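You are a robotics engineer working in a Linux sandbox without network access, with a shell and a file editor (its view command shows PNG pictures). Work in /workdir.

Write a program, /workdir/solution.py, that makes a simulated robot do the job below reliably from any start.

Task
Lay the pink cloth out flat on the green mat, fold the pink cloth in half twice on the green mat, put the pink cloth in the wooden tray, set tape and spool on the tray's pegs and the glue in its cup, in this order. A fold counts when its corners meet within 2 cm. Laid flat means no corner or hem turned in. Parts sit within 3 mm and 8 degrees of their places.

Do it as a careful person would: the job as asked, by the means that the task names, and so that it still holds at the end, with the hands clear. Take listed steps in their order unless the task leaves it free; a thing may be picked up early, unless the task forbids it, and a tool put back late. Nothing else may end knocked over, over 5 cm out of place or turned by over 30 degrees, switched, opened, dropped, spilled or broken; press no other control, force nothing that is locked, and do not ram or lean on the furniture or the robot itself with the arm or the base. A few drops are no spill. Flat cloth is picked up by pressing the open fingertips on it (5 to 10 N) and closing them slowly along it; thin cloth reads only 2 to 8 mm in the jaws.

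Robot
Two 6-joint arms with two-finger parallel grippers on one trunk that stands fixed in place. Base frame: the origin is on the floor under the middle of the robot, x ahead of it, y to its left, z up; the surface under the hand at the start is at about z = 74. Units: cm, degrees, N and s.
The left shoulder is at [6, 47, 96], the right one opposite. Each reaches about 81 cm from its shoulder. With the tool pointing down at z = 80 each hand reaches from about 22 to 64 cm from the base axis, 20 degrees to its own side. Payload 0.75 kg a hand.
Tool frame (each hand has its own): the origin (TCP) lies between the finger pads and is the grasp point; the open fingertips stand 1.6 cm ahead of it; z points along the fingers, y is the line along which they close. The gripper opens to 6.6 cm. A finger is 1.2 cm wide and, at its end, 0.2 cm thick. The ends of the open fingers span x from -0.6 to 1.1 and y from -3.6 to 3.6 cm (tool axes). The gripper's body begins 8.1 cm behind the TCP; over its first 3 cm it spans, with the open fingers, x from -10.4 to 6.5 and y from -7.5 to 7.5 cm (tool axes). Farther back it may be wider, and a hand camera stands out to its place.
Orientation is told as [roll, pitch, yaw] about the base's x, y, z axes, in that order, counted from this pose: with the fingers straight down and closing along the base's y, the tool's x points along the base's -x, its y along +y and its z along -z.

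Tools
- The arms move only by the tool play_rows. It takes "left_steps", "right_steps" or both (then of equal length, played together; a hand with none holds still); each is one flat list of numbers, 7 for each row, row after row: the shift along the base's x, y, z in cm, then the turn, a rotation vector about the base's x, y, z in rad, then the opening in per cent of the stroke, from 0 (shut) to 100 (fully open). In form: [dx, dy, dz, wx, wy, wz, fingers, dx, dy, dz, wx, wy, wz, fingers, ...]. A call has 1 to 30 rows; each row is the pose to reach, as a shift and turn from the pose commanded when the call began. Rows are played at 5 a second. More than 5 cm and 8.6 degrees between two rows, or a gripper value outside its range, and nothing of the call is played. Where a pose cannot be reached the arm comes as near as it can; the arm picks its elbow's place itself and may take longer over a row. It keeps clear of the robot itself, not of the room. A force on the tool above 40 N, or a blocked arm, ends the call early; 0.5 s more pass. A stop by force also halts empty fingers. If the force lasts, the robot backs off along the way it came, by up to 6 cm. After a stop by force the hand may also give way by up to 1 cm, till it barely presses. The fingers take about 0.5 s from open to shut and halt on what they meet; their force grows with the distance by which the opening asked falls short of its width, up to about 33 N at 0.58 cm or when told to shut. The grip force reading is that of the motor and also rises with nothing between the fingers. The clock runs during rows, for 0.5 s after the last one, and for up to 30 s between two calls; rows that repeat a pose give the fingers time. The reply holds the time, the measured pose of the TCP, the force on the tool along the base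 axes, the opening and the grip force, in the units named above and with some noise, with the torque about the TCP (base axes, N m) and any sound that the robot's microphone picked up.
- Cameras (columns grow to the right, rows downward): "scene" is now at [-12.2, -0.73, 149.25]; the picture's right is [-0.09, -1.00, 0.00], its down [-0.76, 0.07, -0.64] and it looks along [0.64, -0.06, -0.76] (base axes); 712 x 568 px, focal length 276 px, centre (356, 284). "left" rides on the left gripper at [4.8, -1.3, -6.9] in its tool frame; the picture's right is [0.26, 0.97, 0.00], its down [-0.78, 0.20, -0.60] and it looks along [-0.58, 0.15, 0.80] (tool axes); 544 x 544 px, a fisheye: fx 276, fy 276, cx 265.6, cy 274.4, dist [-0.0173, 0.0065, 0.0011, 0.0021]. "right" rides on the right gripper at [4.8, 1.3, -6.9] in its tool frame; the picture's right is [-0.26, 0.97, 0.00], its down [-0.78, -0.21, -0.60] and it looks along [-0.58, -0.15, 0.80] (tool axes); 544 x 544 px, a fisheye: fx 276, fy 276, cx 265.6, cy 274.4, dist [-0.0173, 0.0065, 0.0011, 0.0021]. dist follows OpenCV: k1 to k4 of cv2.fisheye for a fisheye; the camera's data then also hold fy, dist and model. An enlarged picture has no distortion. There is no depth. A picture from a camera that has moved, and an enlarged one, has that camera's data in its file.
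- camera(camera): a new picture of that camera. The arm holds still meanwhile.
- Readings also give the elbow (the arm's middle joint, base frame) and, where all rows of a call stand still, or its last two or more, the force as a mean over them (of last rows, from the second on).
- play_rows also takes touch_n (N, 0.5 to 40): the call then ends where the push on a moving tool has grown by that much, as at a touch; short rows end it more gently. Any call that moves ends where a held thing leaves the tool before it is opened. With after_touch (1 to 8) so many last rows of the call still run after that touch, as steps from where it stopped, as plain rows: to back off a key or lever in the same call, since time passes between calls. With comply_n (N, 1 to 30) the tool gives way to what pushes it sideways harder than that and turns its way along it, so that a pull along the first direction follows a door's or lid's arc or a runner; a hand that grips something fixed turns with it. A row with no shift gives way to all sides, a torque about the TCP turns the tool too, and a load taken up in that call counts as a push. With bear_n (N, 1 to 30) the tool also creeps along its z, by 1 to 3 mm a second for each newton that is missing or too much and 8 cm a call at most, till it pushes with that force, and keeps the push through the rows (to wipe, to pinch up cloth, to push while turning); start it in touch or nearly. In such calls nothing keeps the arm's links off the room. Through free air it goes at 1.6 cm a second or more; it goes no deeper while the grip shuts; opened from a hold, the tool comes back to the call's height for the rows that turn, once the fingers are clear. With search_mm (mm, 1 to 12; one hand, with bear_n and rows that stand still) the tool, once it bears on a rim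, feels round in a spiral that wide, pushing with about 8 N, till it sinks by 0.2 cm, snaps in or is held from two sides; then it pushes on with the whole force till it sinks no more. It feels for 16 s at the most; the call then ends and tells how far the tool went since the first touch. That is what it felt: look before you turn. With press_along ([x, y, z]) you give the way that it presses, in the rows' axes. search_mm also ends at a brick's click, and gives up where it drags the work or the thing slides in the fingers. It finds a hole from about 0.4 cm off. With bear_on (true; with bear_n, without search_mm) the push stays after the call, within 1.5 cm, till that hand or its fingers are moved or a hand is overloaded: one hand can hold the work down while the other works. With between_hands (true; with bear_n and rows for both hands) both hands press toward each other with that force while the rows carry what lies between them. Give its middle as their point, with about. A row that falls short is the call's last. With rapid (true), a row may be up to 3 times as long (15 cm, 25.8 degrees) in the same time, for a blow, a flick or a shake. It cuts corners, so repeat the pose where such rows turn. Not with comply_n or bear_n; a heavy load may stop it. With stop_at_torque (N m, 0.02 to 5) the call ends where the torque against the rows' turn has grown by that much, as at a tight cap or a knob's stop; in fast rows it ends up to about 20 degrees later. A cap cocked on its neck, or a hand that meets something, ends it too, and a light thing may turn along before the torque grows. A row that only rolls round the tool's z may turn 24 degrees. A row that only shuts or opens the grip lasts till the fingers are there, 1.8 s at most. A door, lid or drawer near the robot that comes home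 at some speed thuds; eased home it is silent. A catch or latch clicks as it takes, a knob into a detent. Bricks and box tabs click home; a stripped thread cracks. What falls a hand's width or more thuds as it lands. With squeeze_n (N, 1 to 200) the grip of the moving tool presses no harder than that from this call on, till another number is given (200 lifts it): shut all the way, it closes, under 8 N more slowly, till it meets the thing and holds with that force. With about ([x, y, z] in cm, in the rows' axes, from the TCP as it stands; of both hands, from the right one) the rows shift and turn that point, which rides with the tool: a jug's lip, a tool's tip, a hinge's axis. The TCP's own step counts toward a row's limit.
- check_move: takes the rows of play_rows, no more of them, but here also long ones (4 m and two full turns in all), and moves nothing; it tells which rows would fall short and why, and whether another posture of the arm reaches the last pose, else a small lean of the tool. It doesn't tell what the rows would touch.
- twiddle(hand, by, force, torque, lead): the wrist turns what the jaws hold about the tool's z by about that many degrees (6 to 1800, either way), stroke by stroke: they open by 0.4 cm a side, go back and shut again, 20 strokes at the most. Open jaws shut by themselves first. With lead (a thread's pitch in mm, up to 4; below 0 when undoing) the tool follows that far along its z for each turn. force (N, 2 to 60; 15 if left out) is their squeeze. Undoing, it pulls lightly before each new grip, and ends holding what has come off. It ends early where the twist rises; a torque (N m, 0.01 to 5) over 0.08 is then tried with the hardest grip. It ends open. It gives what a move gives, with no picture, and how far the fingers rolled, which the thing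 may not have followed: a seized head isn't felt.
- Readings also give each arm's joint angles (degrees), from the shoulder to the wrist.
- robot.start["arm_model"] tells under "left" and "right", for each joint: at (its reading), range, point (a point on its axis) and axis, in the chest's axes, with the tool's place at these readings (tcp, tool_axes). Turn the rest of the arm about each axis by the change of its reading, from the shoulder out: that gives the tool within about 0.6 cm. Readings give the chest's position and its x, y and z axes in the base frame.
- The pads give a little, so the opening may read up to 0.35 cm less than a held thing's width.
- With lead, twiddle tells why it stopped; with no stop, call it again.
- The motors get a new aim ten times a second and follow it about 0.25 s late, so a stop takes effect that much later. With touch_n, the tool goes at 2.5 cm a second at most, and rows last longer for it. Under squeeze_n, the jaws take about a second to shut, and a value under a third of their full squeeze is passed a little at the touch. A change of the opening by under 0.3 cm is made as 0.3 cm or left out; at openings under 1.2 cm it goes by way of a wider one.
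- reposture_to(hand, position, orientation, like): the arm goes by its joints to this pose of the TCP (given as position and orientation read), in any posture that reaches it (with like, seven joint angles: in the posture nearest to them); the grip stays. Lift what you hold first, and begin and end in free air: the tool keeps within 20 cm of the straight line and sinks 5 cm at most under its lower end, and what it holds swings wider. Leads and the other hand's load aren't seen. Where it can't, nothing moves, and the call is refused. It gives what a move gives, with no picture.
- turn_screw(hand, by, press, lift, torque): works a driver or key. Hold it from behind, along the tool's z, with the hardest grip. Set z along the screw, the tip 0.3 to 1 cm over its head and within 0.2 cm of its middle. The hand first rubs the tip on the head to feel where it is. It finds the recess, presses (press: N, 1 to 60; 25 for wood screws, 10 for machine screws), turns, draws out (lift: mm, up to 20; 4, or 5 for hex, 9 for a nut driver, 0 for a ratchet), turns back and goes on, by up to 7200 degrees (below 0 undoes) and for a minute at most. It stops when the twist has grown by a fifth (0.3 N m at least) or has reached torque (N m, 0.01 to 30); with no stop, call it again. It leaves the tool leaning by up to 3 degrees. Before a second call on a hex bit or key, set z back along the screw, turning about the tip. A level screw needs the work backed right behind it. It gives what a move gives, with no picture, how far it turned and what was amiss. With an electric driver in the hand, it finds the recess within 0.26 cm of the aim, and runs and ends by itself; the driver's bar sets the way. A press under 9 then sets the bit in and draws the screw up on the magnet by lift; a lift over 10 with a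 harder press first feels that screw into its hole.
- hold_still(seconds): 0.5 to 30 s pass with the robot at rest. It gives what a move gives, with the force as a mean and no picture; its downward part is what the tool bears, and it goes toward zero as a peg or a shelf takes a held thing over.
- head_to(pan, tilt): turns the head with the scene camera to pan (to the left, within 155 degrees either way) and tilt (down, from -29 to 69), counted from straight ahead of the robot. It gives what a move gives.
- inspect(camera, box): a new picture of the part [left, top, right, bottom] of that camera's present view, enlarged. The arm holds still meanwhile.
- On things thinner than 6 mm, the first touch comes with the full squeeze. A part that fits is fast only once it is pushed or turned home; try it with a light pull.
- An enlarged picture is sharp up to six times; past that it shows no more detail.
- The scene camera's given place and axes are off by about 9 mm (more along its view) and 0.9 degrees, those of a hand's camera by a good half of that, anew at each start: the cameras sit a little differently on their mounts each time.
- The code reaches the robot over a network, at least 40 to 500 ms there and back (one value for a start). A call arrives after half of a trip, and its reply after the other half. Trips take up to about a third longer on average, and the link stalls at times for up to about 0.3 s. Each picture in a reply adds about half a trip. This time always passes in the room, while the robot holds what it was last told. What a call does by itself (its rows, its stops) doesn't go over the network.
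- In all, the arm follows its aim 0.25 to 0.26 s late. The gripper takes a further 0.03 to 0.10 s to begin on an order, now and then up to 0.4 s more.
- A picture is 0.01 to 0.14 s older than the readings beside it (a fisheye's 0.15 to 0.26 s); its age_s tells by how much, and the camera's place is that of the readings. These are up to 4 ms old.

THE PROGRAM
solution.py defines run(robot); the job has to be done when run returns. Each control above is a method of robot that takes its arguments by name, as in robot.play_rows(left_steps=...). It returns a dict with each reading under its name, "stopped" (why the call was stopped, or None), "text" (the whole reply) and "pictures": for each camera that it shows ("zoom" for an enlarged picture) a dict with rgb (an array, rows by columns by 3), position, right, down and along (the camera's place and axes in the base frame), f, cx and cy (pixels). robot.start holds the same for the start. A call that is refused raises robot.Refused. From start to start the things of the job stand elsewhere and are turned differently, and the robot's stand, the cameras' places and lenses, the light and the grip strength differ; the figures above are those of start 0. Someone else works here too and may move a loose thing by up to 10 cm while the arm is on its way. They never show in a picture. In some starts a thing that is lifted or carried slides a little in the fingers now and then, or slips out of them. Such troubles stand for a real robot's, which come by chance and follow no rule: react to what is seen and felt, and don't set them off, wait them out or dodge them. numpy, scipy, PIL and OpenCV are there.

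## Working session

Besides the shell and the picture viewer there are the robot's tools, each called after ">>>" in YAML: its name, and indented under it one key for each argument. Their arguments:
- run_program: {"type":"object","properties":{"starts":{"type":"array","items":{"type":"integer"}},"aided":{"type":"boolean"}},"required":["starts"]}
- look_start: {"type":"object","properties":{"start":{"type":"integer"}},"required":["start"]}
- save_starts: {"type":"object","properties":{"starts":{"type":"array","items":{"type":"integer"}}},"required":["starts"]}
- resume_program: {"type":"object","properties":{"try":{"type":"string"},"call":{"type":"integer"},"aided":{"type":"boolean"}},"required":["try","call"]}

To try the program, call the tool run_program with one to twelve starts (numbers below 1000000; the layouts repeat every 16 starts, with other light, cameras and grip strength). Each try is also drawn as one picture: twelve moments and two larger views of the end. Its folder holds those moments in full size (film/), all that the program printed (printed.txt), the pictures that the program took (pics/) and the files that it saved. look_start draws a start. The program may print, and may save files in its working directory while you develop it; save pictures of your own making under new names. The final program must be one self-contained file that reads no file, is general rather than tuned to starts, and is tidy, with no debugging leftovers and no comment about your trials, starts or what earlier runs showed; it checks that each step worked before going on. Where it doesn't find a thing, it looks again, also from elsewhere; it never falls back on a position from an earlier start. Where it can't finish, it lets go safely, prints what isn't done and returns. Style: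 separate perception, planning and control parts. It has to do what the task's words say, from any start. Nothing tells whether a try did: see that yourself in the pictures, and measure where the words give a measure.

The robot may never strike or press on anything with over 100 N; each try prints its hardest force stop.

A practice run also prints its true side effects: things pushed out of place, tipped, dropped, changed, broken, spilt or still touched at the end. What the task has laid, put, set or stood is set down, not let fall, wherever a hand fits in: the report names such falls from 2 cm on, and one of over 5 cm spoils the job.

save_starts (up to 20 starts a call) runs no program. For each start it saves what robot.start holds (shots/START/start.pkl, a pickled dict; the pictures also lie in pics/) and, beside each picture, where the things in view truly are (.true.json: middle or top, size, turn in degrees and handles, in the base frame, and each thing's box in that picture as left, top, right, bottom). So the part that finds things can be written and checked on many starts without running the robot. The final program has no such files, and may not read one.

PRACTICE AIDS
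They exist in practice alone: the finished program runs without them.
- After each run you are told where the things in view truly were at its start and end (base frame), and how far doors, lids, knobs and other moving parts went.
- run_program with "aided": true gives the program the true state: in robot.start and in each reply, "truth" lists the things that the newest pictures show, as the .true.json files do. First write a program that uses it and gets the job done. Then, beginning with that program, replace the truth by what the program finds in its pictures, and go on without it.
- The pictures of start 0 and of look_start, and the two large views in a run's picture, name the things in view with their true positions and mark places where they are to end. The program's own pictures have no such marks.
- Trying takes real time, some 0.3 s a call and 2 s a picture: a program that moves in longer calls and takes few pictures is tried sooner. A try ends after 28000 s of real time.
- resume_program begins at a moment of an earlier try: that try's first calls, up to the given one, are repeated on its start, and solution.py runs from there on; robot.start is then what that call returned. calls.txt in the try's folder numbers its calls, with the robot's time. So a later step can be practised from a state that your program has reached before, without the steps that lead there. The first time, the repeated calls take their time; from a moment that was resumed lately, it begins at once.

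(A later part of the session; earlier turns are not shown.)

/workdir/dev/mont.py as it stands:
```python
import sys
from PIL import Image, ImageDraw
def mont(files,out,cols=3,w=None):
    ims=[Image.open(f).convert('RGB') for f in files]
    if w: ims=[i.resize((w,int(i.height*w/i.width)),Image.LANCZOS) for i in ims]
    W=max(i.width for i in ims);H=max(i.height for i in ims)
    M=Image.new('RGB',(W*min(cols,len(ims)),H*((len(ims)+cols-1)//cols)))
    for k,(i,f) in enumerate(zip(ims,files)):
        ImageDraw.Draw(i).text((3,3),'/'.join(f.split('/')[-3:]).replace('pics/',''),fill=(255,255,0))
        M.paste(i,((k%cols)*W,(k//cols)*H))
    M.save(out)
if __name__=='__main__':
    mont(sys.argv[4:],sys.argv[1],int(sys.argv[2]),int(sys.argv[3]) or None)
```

```bash
cd /workdir; cut -c1-230 runs/043_start1/log.txt; cut -c1-250 runs/043_start5/log.txt | head -110
```

```text
[15 18s] calibrated Frame(origin=array([43.81, -4.26]), yaw=0.9920408645597547) [-0.19  0.74] [4, 4] {'left': 0.0, 'right': 0.0}
[18 24s] SURVEY [('tape', array([-9.61,  0.22]), ([24.0, -33.5, 74.8], 0)), ('spool', array([-8.79, -1.61]), ([24.8, -43.6, 76.0], 0)), ('glue', array([-8.48, -5.07]), ([25.1, -55.1, 78.7], 0))]
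[18 24s]   grasp tape Place(p=array([ 24.48, -32.89,  74.35]), heading=0, tilt=-20, roll=0.0) clear 1.92
[20 28s]    fit tape d001_tape.jpg moved [-0.22 -0.51  0.  ] axis [-0. -0.] share 0.33 local [-9.83 -0.28] z 74.00 truth ([22.4, -36.1, 74.8], 0)
[20 28s] setting: the tape is not where it was
[23 32s] SURVEY [('tape', array([-11.3 ,  -2.37]), ([22.4, -36.1, 74.8], 0)), ('spool', array([-8.78, -1.63]), ([24.8, -43.6, 76.0], 0)), ('glue', array([-8.48, -5.07]), ([25.1, -55.1, 78.7], 0))]
[23 32s]   grasp tape Place(p=array([ 22.84, -35.51,  74.35]), heading=0, tilt=-20, roll=0.0) clear 0.28
[25 35s]    fit tape d002_tape.jpg moved [ 0.36  0.04 -0.  ] axis [0.04 0.04] share 0.86 local [-10.94  -2.34] z 74.00 truth ([22.4, -36.1, 74.8], 0)
[26 37s]      go z 76.30 err [ 0.26 -0.07  0.03] F [-4.2, -2.3, 3.5] w 6.59
[27 38s]      go z 74.35 err [-0.23 -0.15 -0.04] F [3.1, 0.0, 6.7] w 6.59
[28 39s]      go z 74.35 err [0.02 0.14 0.03] F [-4.3, -2.4, 1.7] w 6.59
[29 41s]   picked 5.31 [ 0.07  0.24 -0.01]
[31 43s]    tray (array([ 0.31, -0.2 ]), np.float64(-0.07))
[31 43s]    fit tape d003_tape.jpg moved [0.08 0.1  0.19] axis [ 1.84 -2.32] share 0.75 local [-0.32  0.12] z 77.09 truth ([33.5, -33.9, 77.7], 0)
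[32 45s]      go z 76.85 err [ 0.    0.07 -0.05] F [1.4, -0.3, 2.7] w 5.31
[33 46s]      go z 76.85 err [0.01 0.08 0.09] F [-5.4, -2.3, 0.3] w 5.31
[34 47s]      go z 76.85 err [ 0.02 -0.16 -0.08] F [1.6, 0.7, 2.8] w 5.31
[35 48s]      go z 76.85 err [-0.31  0.23  0.15] F [4.6, 3.3, -4.1] w 5.31
[36 49s]      go z 75.70 err [ 0.23  0.05 -0.12] F [-6.6, -0.6, 4.3] w 5.31
[37 50s]      go z 74.55 err [0.22 0.02 0.32] F [3.9, 1.5, 13.8] w 5.31
[38 50s]    tray (array([ 0.38, -0.12]), np.float64(-0.13))
[38 50s]    fit tape d004_tape.jpg moved [ 0.   -0.01 -0.18] axis [ 1.8  -1.18] share 0.82 local [-0.18  0.09] z 74.55 truth ([34.0, -33.9, 75.4], 2)
[38 50s]   inserted True
[40 53s]      go z 78.14 err [-0.23  0.04 -0.23] F [-0.3, -0.2, -4.1] w 6.59
[42 55s] SURVEY [('tape', array([-0.03, -0.11]), ([34.0, -34.0, 75.3], 0)), ('spool', array([-9.14, -1.54]), ([24.8, -43.6, 76.0], 0)), ('glue', array([-8.79, -4.99]), ([25.1, -55.1, 78.7], 0))]
[42 55s]   grasp spool Place(p=array([ 25.45, -42.88,  74.9 ]), heading=0, tilt=-10, roll=0.0) clear 1.35
[44 58s]    fit spool d005_spool.jpg moved [ 0.36 -0.19 -0.  ] axis [-0.01  0.  ] share 0.79 local [-8.78 -1.74] z 74.00 truth ([24.8, -43.6, 76.0], 0)
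[45 60s]      go z 78.70 err [ 0.29 -0.2  -0.  ] F [-4.6, -0.1, 2.4] w 5.61
[46 61s]      go z 74.90 err [-0.39  0.2  -0.01] F [1.1, 1.3, 3.5] w 5.61
[47 62s]      go z 74.90 err [ 0.34 -0.17  0.06] F [-4.5, -0.4, 2.6] w 5.61
[48 63s]      go z 74.90 err [-0.41  0.09 -0.02] F [3.2, 1.2, -0.8] w 5.61
[49 65s]   picked 3.75 [-0.49  0.14 -0.03]
[51 68s]    tray (array([ 0.38, -0.21]), np.float64(-0.13))
[51 68s]    fit spool d006_spool.jpg moved [ 0.19 -0.01  0.  ] axis [-1.    0.46] share 0.69 local [0.08 0.01] z 78.09 truth ([34.1, -42.1, 80.1], 0)
[52 69s]      go z 78.73 err [-0.09  0.    0.01] F [-4.7, -0.2, 0.5] w 3.75
[53 70s]      go z 78.73 err [ 0.   -0.03 -0.04] F [-5.6, -1.2, 0.3] w 3.75
[54 72s]      go z 77.58 err [ 0.01  0.05 -0.01] F [2.3, 0.1, 1.9] w 3.75
[55 73s]      go z 75.28 err [-0.   -0.05  0.1 ] F [1.9, 1.1, 4.3] w 3.75
[56 73s]    tray (array([ 0.04, -0.03]), np.float64(-0.0))
[56 73s]    fit spool d007_spool.jpg moved [-0.04 -0.08  0.01] axis [-0.68  0.57] share 0.78 local [-0.07 -0.09] z 74.51 truth ([34.0, -42.1, 76.5], 0)
[56 73s]   inserted True
[58 76s]      go z 80.33 err [0.25 0.08 0.34] F [-0.8, -0.7, -5.2] w 5.54
[60 78s] SURVEY [('tape', array([-0.02, -0.12]), ([34.0, -34.0, 75.3], 0)), ('spool', array([-0.11, -0.02]), ([34.0, -42.1, 76.5], 0)), ('glue', array([-8.78, -5.  ]), ([25.1, -55.1, 78.7], 0))]
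[60 78s]   grasp glue Place(p=array([ 25.97, -54.36,  77.2 ]), heading=0, tilt=-10, roll=0.0) clear 2.06
[62 82s]    fit glue d008_glue.jpg moved [ 0.19 -0.26  0.  ] axis [-0.01  0.01] share 0.90 local [-8.6  -5.26] z 74.00 truth ([25.1, -55.1, 78.7], 0)
[63 83s]      go z 84.10 err [-0.04  0.09  0.  ] F [2.0, 0.5, 3.3] w 5.24
[64 85s]      go z 77.20 err [-0.06 -0.   -0.08] F [2.3, 0.1, 3.7] w 5.24
[65 86s]   picked 3.26 [-0.17  0.01 -0.13]
[67 89s]    tray (array([ 0.38, -0.28]), np.float64(-0.08))
[67 89s]    fit glue d009_glue.jpg moved [ 0.14 -0.07  0.23] axis [-0.01  0.43] share 0.95 local [-0.15  0.36] z 77.42 truth ([33.9, -49.7, 81.9], 0)
[68 91s]      go z 79.59 err [ 0.2  -0.09 -0.06] F [-4.6, 0.7, 1.8] w 3.26
[69 92s]      go z 79.59 err [-0.12 -0.09  0.03] F [-5.5, -0.2, 0.4] w 3.26
[70 93s]      go z 79.59 err [0.05 0.06 0.02] F [6.8, -0.8, -3.7] w 3.26
[71 94s]      go z 78.44 err [-0.1  -0.03 -0.05] F [2.1, 0.0, 2.3] w 3.26
[72 95s]      go z 77.24 err [-0.08 -0.05  0.27] F [-1.6, -0.4, 13.3] w 3.26
[73 95s]    tray (array([ 0.06, -0.01]), np.float64(-0.09))
[73 95s]    fit glue d010_glue.jpg moved [0.08 0.04 0.21] axis [-1.18 -0.23] share 0.82 local [-0.05 -0.02] z 74.87 truth ([33.9, -50.1, 79.2], 0)
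[73 95s]   inserted True
[75 99s]      go z 85.39 err [ 0.49 -0.01  0.16] F [-0.9, -0.1, -5.0] w 5.05
[77 100s] SURVEY [('tape', array([-0.04, -0.09]), ([34.0, -33.9, 75.3], 0)), ('spool', array([-0.1, -0. ]), ([33.9, -42.1, 76.5], 0)), ('glue', array([ 0.  , -0.03]), ([33.9, -50.1, 79.2], 0))]
[77 100s] real time 138
[15 20s] calibrated Frame(origin=array([43.39, -4.41]), yaw=0.3237038458601802) [-0.61  0.59] [4, 4] {'left': 0.0, 'right': 0.0}
[18 27s] SURVEY [('tape', array([-9.23, -2.51]), ([24.4, -36.3, 74.8], 0)), ('spool', array([ -9.53, -17.02]), ([24.1, -59.1, 76.0], 0)), ('glue', array([-8.79,  6.24]), ([24.8, -43.7, 78.7], 0))]
[18 27s]   grasp tape Place(p=array([ 24.13, -35.56,  74.35]), heading=30, tilt=-20, roll=0.0) clear 0.51
[20 31s]    fit tape d001_tape.jpg moved [ 0.08 -0.01 -0.  ] axis [ 0.01 -0.01] share 0.85 local [-9.15 -2.53] z 74.00 truth ([24.4, -36.3, 74.8], 0)
[21 33s]      go z 76.30 err [0.31 0.11 0.13] F [-4.2, -1.5, 3.1] w 6.59
[22 34s]      go z 74.35 err [-0.24 -0.04 -0.04] F [0.7, -0.2, 4.0] w 6.59
[23 36s]      go z 74.35 err [ 0.06 -0.03  0.  ] F [-3.3, -0.8, 0.6] w 6.59
[24 37s]   picked 5.28 [ 0.1  -0.01 -0.  ]
[26 40s]    tray (array([ 0.2 , -0.14]), np.float64(0.13))
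[26 40s]    fit tape d002_tape.jpg moved [0.1  0.02 0.08] axis [ 1.85 -1.81] share 0.80 local [-0.2   0.22] z 77.04 truth ([33.6, -33.8, 77.8], 1)
[27 42s]      go z 76.97 err [-0.02  0.09 -0.05] F [6.4, 1.9, -4.1] w 5.28
[28 43s]      go z 76.97 err [-0.12 -0.12  0.16] F [5.8, 3.3, -4.8] w 5.28
[29 44s]      go z 76.97 err [ 0.3   0.13 -0.12] F [-4.7, -0.9, 2.1] w 5.28
[30 45s]      go z 76.97 err [-0.29 -0.1   0.03] F [6.7, 2.3, -4.3] w 5.28
[31 47s]      go z 75.82 err [ 0.07  0.17 -0.07] F [-7.2, -1.4, 3.3] w 5.28
[32 48s]      go z 74.67 err [0.15 0.05 0.17] F [0.7, 0.3, 7.8] w 5.28
[33 48s]    tray (array([ 0.25, -0.05]), np.float64(-0.08))
[33 48s]    fit tape d003_tape.jpg moved [-0.03  0.02 -0.24] axis [ 1.58 -1.03] share 0.92 local [-0.13  0.1 ] z 74.33 truth ([33.9, -33.9, 75.3], 1)
[33 48s]   inserted True
[35 51s]      go z 77.96 err [-0.01 -0.07  0.01] F [0.9, -0.4, -5.9] w 6.59
[37 54s] SURVEY [('tape', array([-0.02, -0.12]), ([33.9, -33.9, 75.3], 0)), ('spool', array([ -9.65, -17.02]), ([24.1, -59.1, 76.0], 0)), ('glue', array([-8.97,  6.26]), ([24.8, -43.7, 78.7], 0))]
[37 54s]   grasp spool Place(p=array([ 23.97, -58.26,  74.9 ]), heading=0, tilt=-20, roll=0.0) clear 1.41
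[39 58s]    fit spool d004_spool.jpg moved [ 0.07 -0.43 -0.  ] axis [-0.01  0.01] share 0.75 local [ -9.59 -17.46] z 74.00 truth ([24.1, -59.1, 76.0], 0)
[40 59s]      go z 78.70 err [ 0.13 -0.08 -0.08] F [-4.7, 1.7, 2.6] w 5.57
[41 61s]      go z 74.90 err [-0.3   0.09  0.04] F [1.1, 0.0, 2.9] w 5.57
[42 62s]      go z 74.90 err [0.16 0.02 0.03] F [-4.4, 2.0, 2.9] w 5.57
[43 63s]      go z 74.90 err [ 0.08 -0.09  0.02] F [4.7, -2.0, -5.4] w 5.57
[44 65s]   picked 3.74 [-0.01 -0.11  0.1 ]
[46 69s]    tray (array([ 0.21, -0.31]), np.float64(0.15))
[46 69s]    fit spool d005_spool.jpg moved [-0.04  0.05 -0.03] axis [ 1.93 -0.13] share 0.65 local [-0.35  0.44] z 78.08 truth ([33.8, -41.9, 80.1], 1)
[47 71s]      go z 78.88 err [ 0.01 -0.21 -0.11] F [7.1, 1.0, -4.8] w 3.74
[48 72s]      go z 78.88 err [0.12 0.3  0.25] F [-1.3, 0.0, -4.2] w 3.74
[49 73s]      go z 78.88 err [-0.12 -0.3  -0.29] F [1.2, 0.6, 2.2] w 3.74
[50 74s]      go z 78.88 err [0.04 0.2  0.15] F [-0.6, 0.2, -6.3] w 3.74
[51 76s]      go z 77.73 err [0.26 0.03 0.08] F [3.4, 2.6, 9.2] w 3.78
[52 78s]      go z 75.43 err [-0.22 -0.07 -0.17] F [0.7, -0.2, 6.1] w 3.33
[53 78s]    tray (array([-0.03, -0.19]), np.float64(0.55))
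[53 78s]    fit spool d006_spool.jpg moved [ 0.47  0.09 -0.21] axis [-2.39  0.62] share 0.63 local [0.28 0.38] z 74.03 truth ([34.9, -42.2, 78.7], 35)
[53 78s]   inserted True
[55 81s]      go z 80.24 err [ 0.09 -0.05  0.13] F [-0.6, -0.1, -4.9] w 5.54
[57 84s] SURVEY [('tape', array([-0.04, -0.08]), ([33.7, -34.3, 75.3], 0)), ('spool', array([ 2.61, -1.47]), ([34.9, -42.2, 78.7], 34)), ('glue', array([-8.86,  6.71]), ([24.8, -43.7, 78.7], 0))]
[57 84s]   grasp spool Place(p=array([ 36.09, -43.01,  75.4 ]), heading=0, tilt=0, roll=0.0) clear 1.16
[59 87s]    fit spool d007_spool.jpg moved [-0.29  0.12  0.  ] axis [ 0.01 -0.  ] share 0.44 local [ 2.32 -1.35] z 74.50 truth ([34.9, -41.9, 78.7], 38)
[60 90s]      go z 79.20 err [-0.19 -0.35 -0.18] F [1.8, 2.5, 3.7] w 5.44
[61 91s]      go z 75.40 err [-0.19  0.07  0.08] F [2.4, 0.3, 2.8] w 5.41
[62 92s]      go z 75.40 err [ 0.02 -0.01 -0.03] F [3.5, 3.0, 1.9] w 5.44
[63 96s] setting: the spool is not in the hand
[66 100s] SURVEY [('tape', array([-0.09, -0.13]), ([31.7, -38.9, 75.3], 0)), ('spool', array([-0.29,  2.41]), ([32.3, -44.2, 76.4], 90)), ('glue', array([-7.38, 12.13]), ([24.8, -43.7, 78.7], 0))]
[66 100s]   grasp spool Place(p=array([ 31.87, -43.79,  75.4 ]), heading=-60, tilt=-10, roll=0.0) clear 1.03
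[68 105s]    fit spool d008_spool.jpg moved [ 0.33  0.11 -0.  ] axis [ 0. -0.] share 0.58 local [0.05 2.48] z 74.50 truth ([32.3, -44.2, 76.4], 90)
[69 106s]      go z 79.20 err [0.19 0.   0.11] F [-4.9, 0.7, 2.5] w 5.57
[70 108s]      go z 75.40 err [-0.25 -0.01 -0.07] F [1.5, -0.5, 3.2] w 5.57
[71 109s]      go z 75.40 err [0.03 0.04 0.08] F [-5.2, 1.2, 1.0] w 5.57
[72 110s] setting: the spool is not in the hand
[75 115s] SURVEY [('tape', array([-0.09, -0.11]), ([31.7, -38.9, 75.3], 0)), ('spool', array([-0.23,  2.65]), ([32.1, -44.2, 76.4], 90)), ('glue', array([-7.38, 12.14]), ([24.8, -43.7, 78.7], 0))]
[75 115s]   grasp spool Place(p=array([ 31.89, -43.55,  75.4 ]), heading=-60, tilt=-10, roll=0.0) clear 1.03
[77 120s]    fit spool d009_spool.jpg moved [ 0.04 -0.    0.  ] axis [ 0.01 -0.01] share 0.60 local [-0.2   2.65] z 74.50 truth ([32.1, -44.2, 76.4], 90)
[78 122s]      go z 79.20 err [ 0.24 -0.03 -0.  ] F [-3.8, 0.8, 2.3] w 5.60
[79 124s]      go z 75.40 err [-0.29  0.14  0.06] F [0.1, -0.7, 3.1] w 5.60
[80 125s]      go z 75.40 err [ 0.03 -0.16 -0.02] F [-4.5, 1.5, 1.6] w 5.60
[81 126s]      go z 75.40 err [0.12 0.13 0.11] F [6.0, -0.5, -4.2] w 5.60
[82 128s]   picked 3.65 [0.09 0.23 0.17]
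[84 132s]    tray (array([ 0.21, -0.4 ]), np.float64(0.3))
[84 132s]    fit spool d010_spool.jpg moved [-0.02  0.07  0.02] axis [ 1.09 -0.27] share 0.55 local [-0.26  0.34] z 78.13 truth ([32.9, -47.1, 79.9], 89)
[85 133s]      go z 78.90 err [-0.02 -0.03 -0.07] F [0.6, 0.0, 2.0] w 3.65
[86 135s]      go z 77.75 err [ 0.05 -0.    0.22] F [-0.6, -1.3, 12.2] w 3.65
[87 137s]      go z 75.45 err [-0.25  0.27 -0.16] F [-0.8, 0.3, 6.8] w 2.98
[88 137s]    tray (array([0.1 , 0.02]), np.float64(0.01))
[88 137s]    fit spool d011_spool.jpg moved [-0.02  0.03 -0.01] axis [ 0.52 -0.41] share 0.60 local [-0.35  0.34] z 74.22 truth ([31.8, -47.3, 79.3], 122)
[88 137s]   inserted True
[90 140s]      go z 80.32 err [ 0.34 -0.05  0.19] F [0.0, -0.1, -5.2] w 5.50
[92 142s] SURVEY [('tape', array([-0.08, -0.12]), ([31.7, -39.0, 75.3], 0)), ('spool', array([-8.  , -1.11]), ([23.9, -48.3, 75.9], 90)), ('glue', array([-7.4 , 12.24]), ([24.8, -43.7, 78.7], 0))]
[92 142s]   grasp spool Place(p=array([ 24.7 , -48.36,  74.9 ]), heading=-45, tilt=-20, roll=0.0) clear 0.67
[94 147s]    fit spool d012_spool.jpg moved [ 0.37 -0.13 -0.  ] axis [0.   0.01] share 0.60 local [-7.65 -1.28] z 74.00 truth ([23.9, -48.3, 75.9], 90)
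[95 148s]      go z 78.70 err [ 0.22 -0.05  0.03] F [-3.9, 1.5, 2.6] w 5.66
[96 150s]      go z 74.90 err [-0.23  0.06  0.09] F [1.4, -0.9, 1.9] w 5.66
[97 151s]      go z 74.90 err [ 0.17 -0.02  0.03] F [-3.8, 1.9, 1.4] w 5.66
[98 152s]      go z 74.90 err [-0.04 -0.07  0.08] F [4.9, -1.7, -4.3] w 5.66
[99 156s] setting: the spool is not in the hand
[102 160s] SURVEY [('tape', array([-0.09, -0.12]), ([31.7, -39.0, 75.3], 0)), ('spool', array([-8.87,  0.64]), ([22.4, -47.1, 75.9], 90)), ('glue', array([-7.35, 12.72]), ([24.8, -43.2, 78.7], 0))]
[102 160s]   grasp spool Place(p=array([ 23.62, -46.73,  74.9 ]), heading=-45, tilt=-20, roll=0.0) clear -0.08
[104 165s]    fit spool d013_spool.jpg moved [-0.05  0.19 -0.  ] axis [-0.02  0.  ] share 0.52 local [-8.9   0.84] z 74.00 truth ([22.4, -47.1, 75.9], 90)
[105 167s]      go z 78.70 err [ 0.23  0.   -0.01] F [-4.3, 0.9, 3.1] w 5.63
[106 169s]      go z 74.90 err [-0.22  0.04  0.11] F [1.9, -2.1, 2.8] w 5.63
[107 170s]      go z 74.90 err [ 0.23 -0.04 -0.08] F [-2.6, 0.8, 2.8] w 5.63
[108 171s]      go z 74.90 err [-0.21  0.1   0.22] F [5.2, -2.4, -6.5] w 5.63
[109 174s] setting: the spool is not in the hand
[112 178s] SURVEY [('tape', array([-0.09, -0.13]), ([31.7, -39.0, 75.3], 0)), ('spool', array([-8.96,  2.8 ]), ([21.8, -44.2, 75.8], 90)), ('glue', array([-7.2 , 14.18]), ([24.7, -41.7, 78.7], 0))]
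[112 178s]   grasp spool Place(p=array([ 23.25, -44.6 ,  74.9 ]), heading=45, tilt=-20, roll=0.0) clear -0.46
[114 182s]    fit spool d014_spool.jpg moved [ 0.33 -0.23 -0.  ] axis [-0.  0.] share 0.59 local [-8.67  2.54] z 74.00 truth ([21.8, -44.2, 75.8], 90)
[115 184s]      go z 78.70 err [0.29 0.01 0.04] F [-4.2, -1.0, 1.3] w 5.60
[116 185s]    STOP stopped in row 4 (right hand): the force on the tool passed its limit at 62 N (the readings are from after the stop); the commanded pose is now the measured one
[116 185s] setting: stopped in row 4 (right hand): the force on the tool passed its limit at 62 N (the readings are from after the stop); the commanded pose is now the measured one
[119 189s] SURVEY [('tape', array([-0.1 , -0.11]), ([31.7, -39.0, 75.3], 0)), ('spool', array([-8.87,  2.69]), ([21.8, -44.2, 75.8], 90)), ('glue', array([-7.18, 14.21]), ([24.8, -41.7, 78.7], 0))]
[119 189s]   grasp spool Place(p=array([ 23.35, -44.7 ,  74.9 ]), heading=45, tilt=-10, roll=0.0) clear -0.68
[121 193s]    fit spool d015_spool.jpg moved [0.24 0.18 0.  ] axis [ 0.01 -0.01] share 0.51 local [-8.6   2.83] z 74.00 truth ([21.8, -44.2, 75.8], 90)
[122 195s]      go z 78.70 err [0.3  0.01 0.01] F [-3.3, -0.4, 2.6] w 5.60
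[123 196s]    STOP stopped in row 4 (right hand): the force on the tool passed its limit at 62 N (the readings are from after the stop); the commanded pose is now the measured one
[123 196s] setting: stopped in row 4 (right hand): the force on the tool passed its limit at 62 N (the readings are from after the stop); the commanded pose is now the measured one
[126 200s] SURVEY [('tape', array([-0.11, -0.11]), ([31.7, -39.0, 75.3], 0)), ('spool', array([-8.83,  2.77]), ([21.8, -44.2, 75.8], 90)), ('glue', array([-7.1 , 14.35]), ([24.8, -41.6, 78.7], 0))]
[126 200s]   grasp spool Place(p=array([ 23.39, -44.61,  74.9 ]), heading=45, tilt=-10, roll=0.0) clear -0.68
[128 204s]    fit spool d016_spool.jpg moved [0.24 0.07 0.  ] axis [ 0. -0.] share 0.48 local [-8.58  2.81] z 74.00 truth ([21.8, -44.2, 75.8], 90)
[129 206s]      go z 78.70 err [0.32 0.07 0.03] F [-3.9, -0.5, 2.1] w 5.63
[130 207s]    STOP stopped in row 4 (right hand): the force on the tool passed its limit at 60 N (the readings are from after the stop); the commanded pose is now the measured one
[130 207s] setting: stopped in row 4 (right hand): the force on the tool passed its limit at 60 N (the readings are from after the stop); the commanded pose is now the measured one
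[133 211s] SURVEY [('tape', array([-0.11, -0.11]), ([31.7, -39.0, 75.3], 0)), ('spool', array([-8.77,  2.89]), ([21.5, -44.4, 75.9], 90)), ('glue', array([-7.01, 14.47]), ([24.9, -41.4, 78.7], 0))]
[133 211s]   grasp spool Place(p=array([ 23.43, -44.48,  74.9 ]), heading=45, tilt=-10, roll=0.0) clear -0.67
[135 215s]    fit spool d017_spool.jpg moved [-0.03 -0.22 -0.  ] axis [ 0. -0.] share 0.51 local [-8.82  2.68] z 74.00 truth ([21.5, -44.4, 75.9], 90)
[136 217s]      go z 78.70 err [ 0.3  -0.04  0.02] F [-3.6, -0.4, 2.7] w 5.60
[137 218s]    STOP stopped in row 4 (right hand): the force on the tool passed its limit at 42 N (the readings are from after the stop); the commanded pose is now the measured one
```

```bash
cd /workdir; python3 dev/mont.py /tmp/m.png 3 600 runs/043_start1/d00{3,5,6,7,9}*.jpg runs/043_start1/d010*.jpg runs/043_start5/d00{5,6}*.jpg runs/043_start0/d002*.jpg; grep -h -A1 -B1 "inserted" runs/043_start[01478]/log.txt | grep fit | cut -c1-200
```

```text
[34 53s]    fit tape d003_tape.jpg moved [-0.01  0.03 -0.01] axis [0.17 0.15] share 0.93 local [-0.07 -0.01] z 74.50 truth ([38.6, -38.9, 75.3], 0)
[52 81s]    fit spool d006_spool.jpg moved [-0.   -0.02  0.02] axis [-0.76  0.22] share 0.87 local [-0.04 -0.09] z 74.54 truth ([38.6, -47.1, 76.5], 0)
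[71 111s]    fit glue d009_glue.jpg moved [ 0.01 -0.03 -0.13] axis [-0.82  0.15] share 0.84 local [-0.04 -0.03] z 74.83 truth ([38.6, -55.1, 79.2], 0)
[38 50s]    fit tape d004_tape.jpg moved [ 0.   -0.01 -0.18] axis [ 1.8  -1.18] share 0.82 local [-0.18  0.09] z 74.55 truth ([34.0, -33.9, 75.4], 2)
[56 73s]    fit spool d007_spool.jpg moved [-0.04 -0.08  0.01] axis [-0.68  0.57] share 0.78 local [-0.07 -0.09] z 74.51 truth ([34.0, -42.1, 76.5], 0)
[73 95s]    fit glue d010_glue.jpg moved [0.08 0.04 0.21] axis [-1.18 -0.23] share 0.82 local [-0.05 -0.02] z 74.87 truth ([33.9, -50.1, 79.2], 0)
[34 43s]    fit tape d003_tape.jpg moved [-0.07 -0.04 -0.08] axis [ 1.15 -1.16] share 0.89 local [-0.08  0.14] z 74.44 truth ([33.9, -33.8, 75.4], 1)
[62 81s]    fit spool d007_spool.jpg moved [ 0.08 -0.05  0.05] axis [1.25 0.33] share 0.62 local [-0.08  0.18] z 74.54 truth ([33.9, -42.1, 76.6], 3)
[82 105s]    fit glue d010_glue.jpg moved [ 0.04 -0.03  0.17] axis [-1.37  0.08] share 0.77 local [-0.05 -0.08] z 74.70 truth ([33.8, -50.2, 79.2], 1)
[34 49s]    fit tape d003_tape.jpg moved [ 0.02  0.01 -0.16] axis [-1.32 -0.27] share 0.95 local [0.11 0.07] z 74.38 truth ([38.7, -38.8, 75.3], 0)
[53 76s]    fit spool d006_spool.jpg moved [ 0.01 -0.02  0.  ] axis [-0.27  0.17] share 0.91 local [-0.05 -0.13] z 74.46 truth ([38.6, -47.0, 76.5], 1)
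[73 104s]    fit glue d009_glue.jpg moved [ 0.01 -0.01  0.05] axis [-0.66 -0.05] share 0.89 local [ 0.11 -0.08] z 74.64 truth ([38.7, -55.0, 79.2], 0)
[32 43s]    fit tape d003_tape.jpg moved [-0.06  0.02 -0.03] axis [0.98 0.05] share 0.93 local [-0.    0.03] z 74.44 truth ([38.6, -38.9, 75.3], 0)
[52 71s]    fit spool d006_spool.jpg moved [ 0.01 -0.04  0.06] axis [-0.9   0.11] share 0.85 local [-0.02 -0.04] z 74.50 truth ([38.6, -47.1, 76.5], 1)
[69 93s]    fit glue d009_glue.jpg moved [0.02 0.03 0.14] axis [-1.01  0.25] share 0.88 local [-0.02 -0.03] z 74.70 truth ([38.5, -55.1, 79.2], 0)
```

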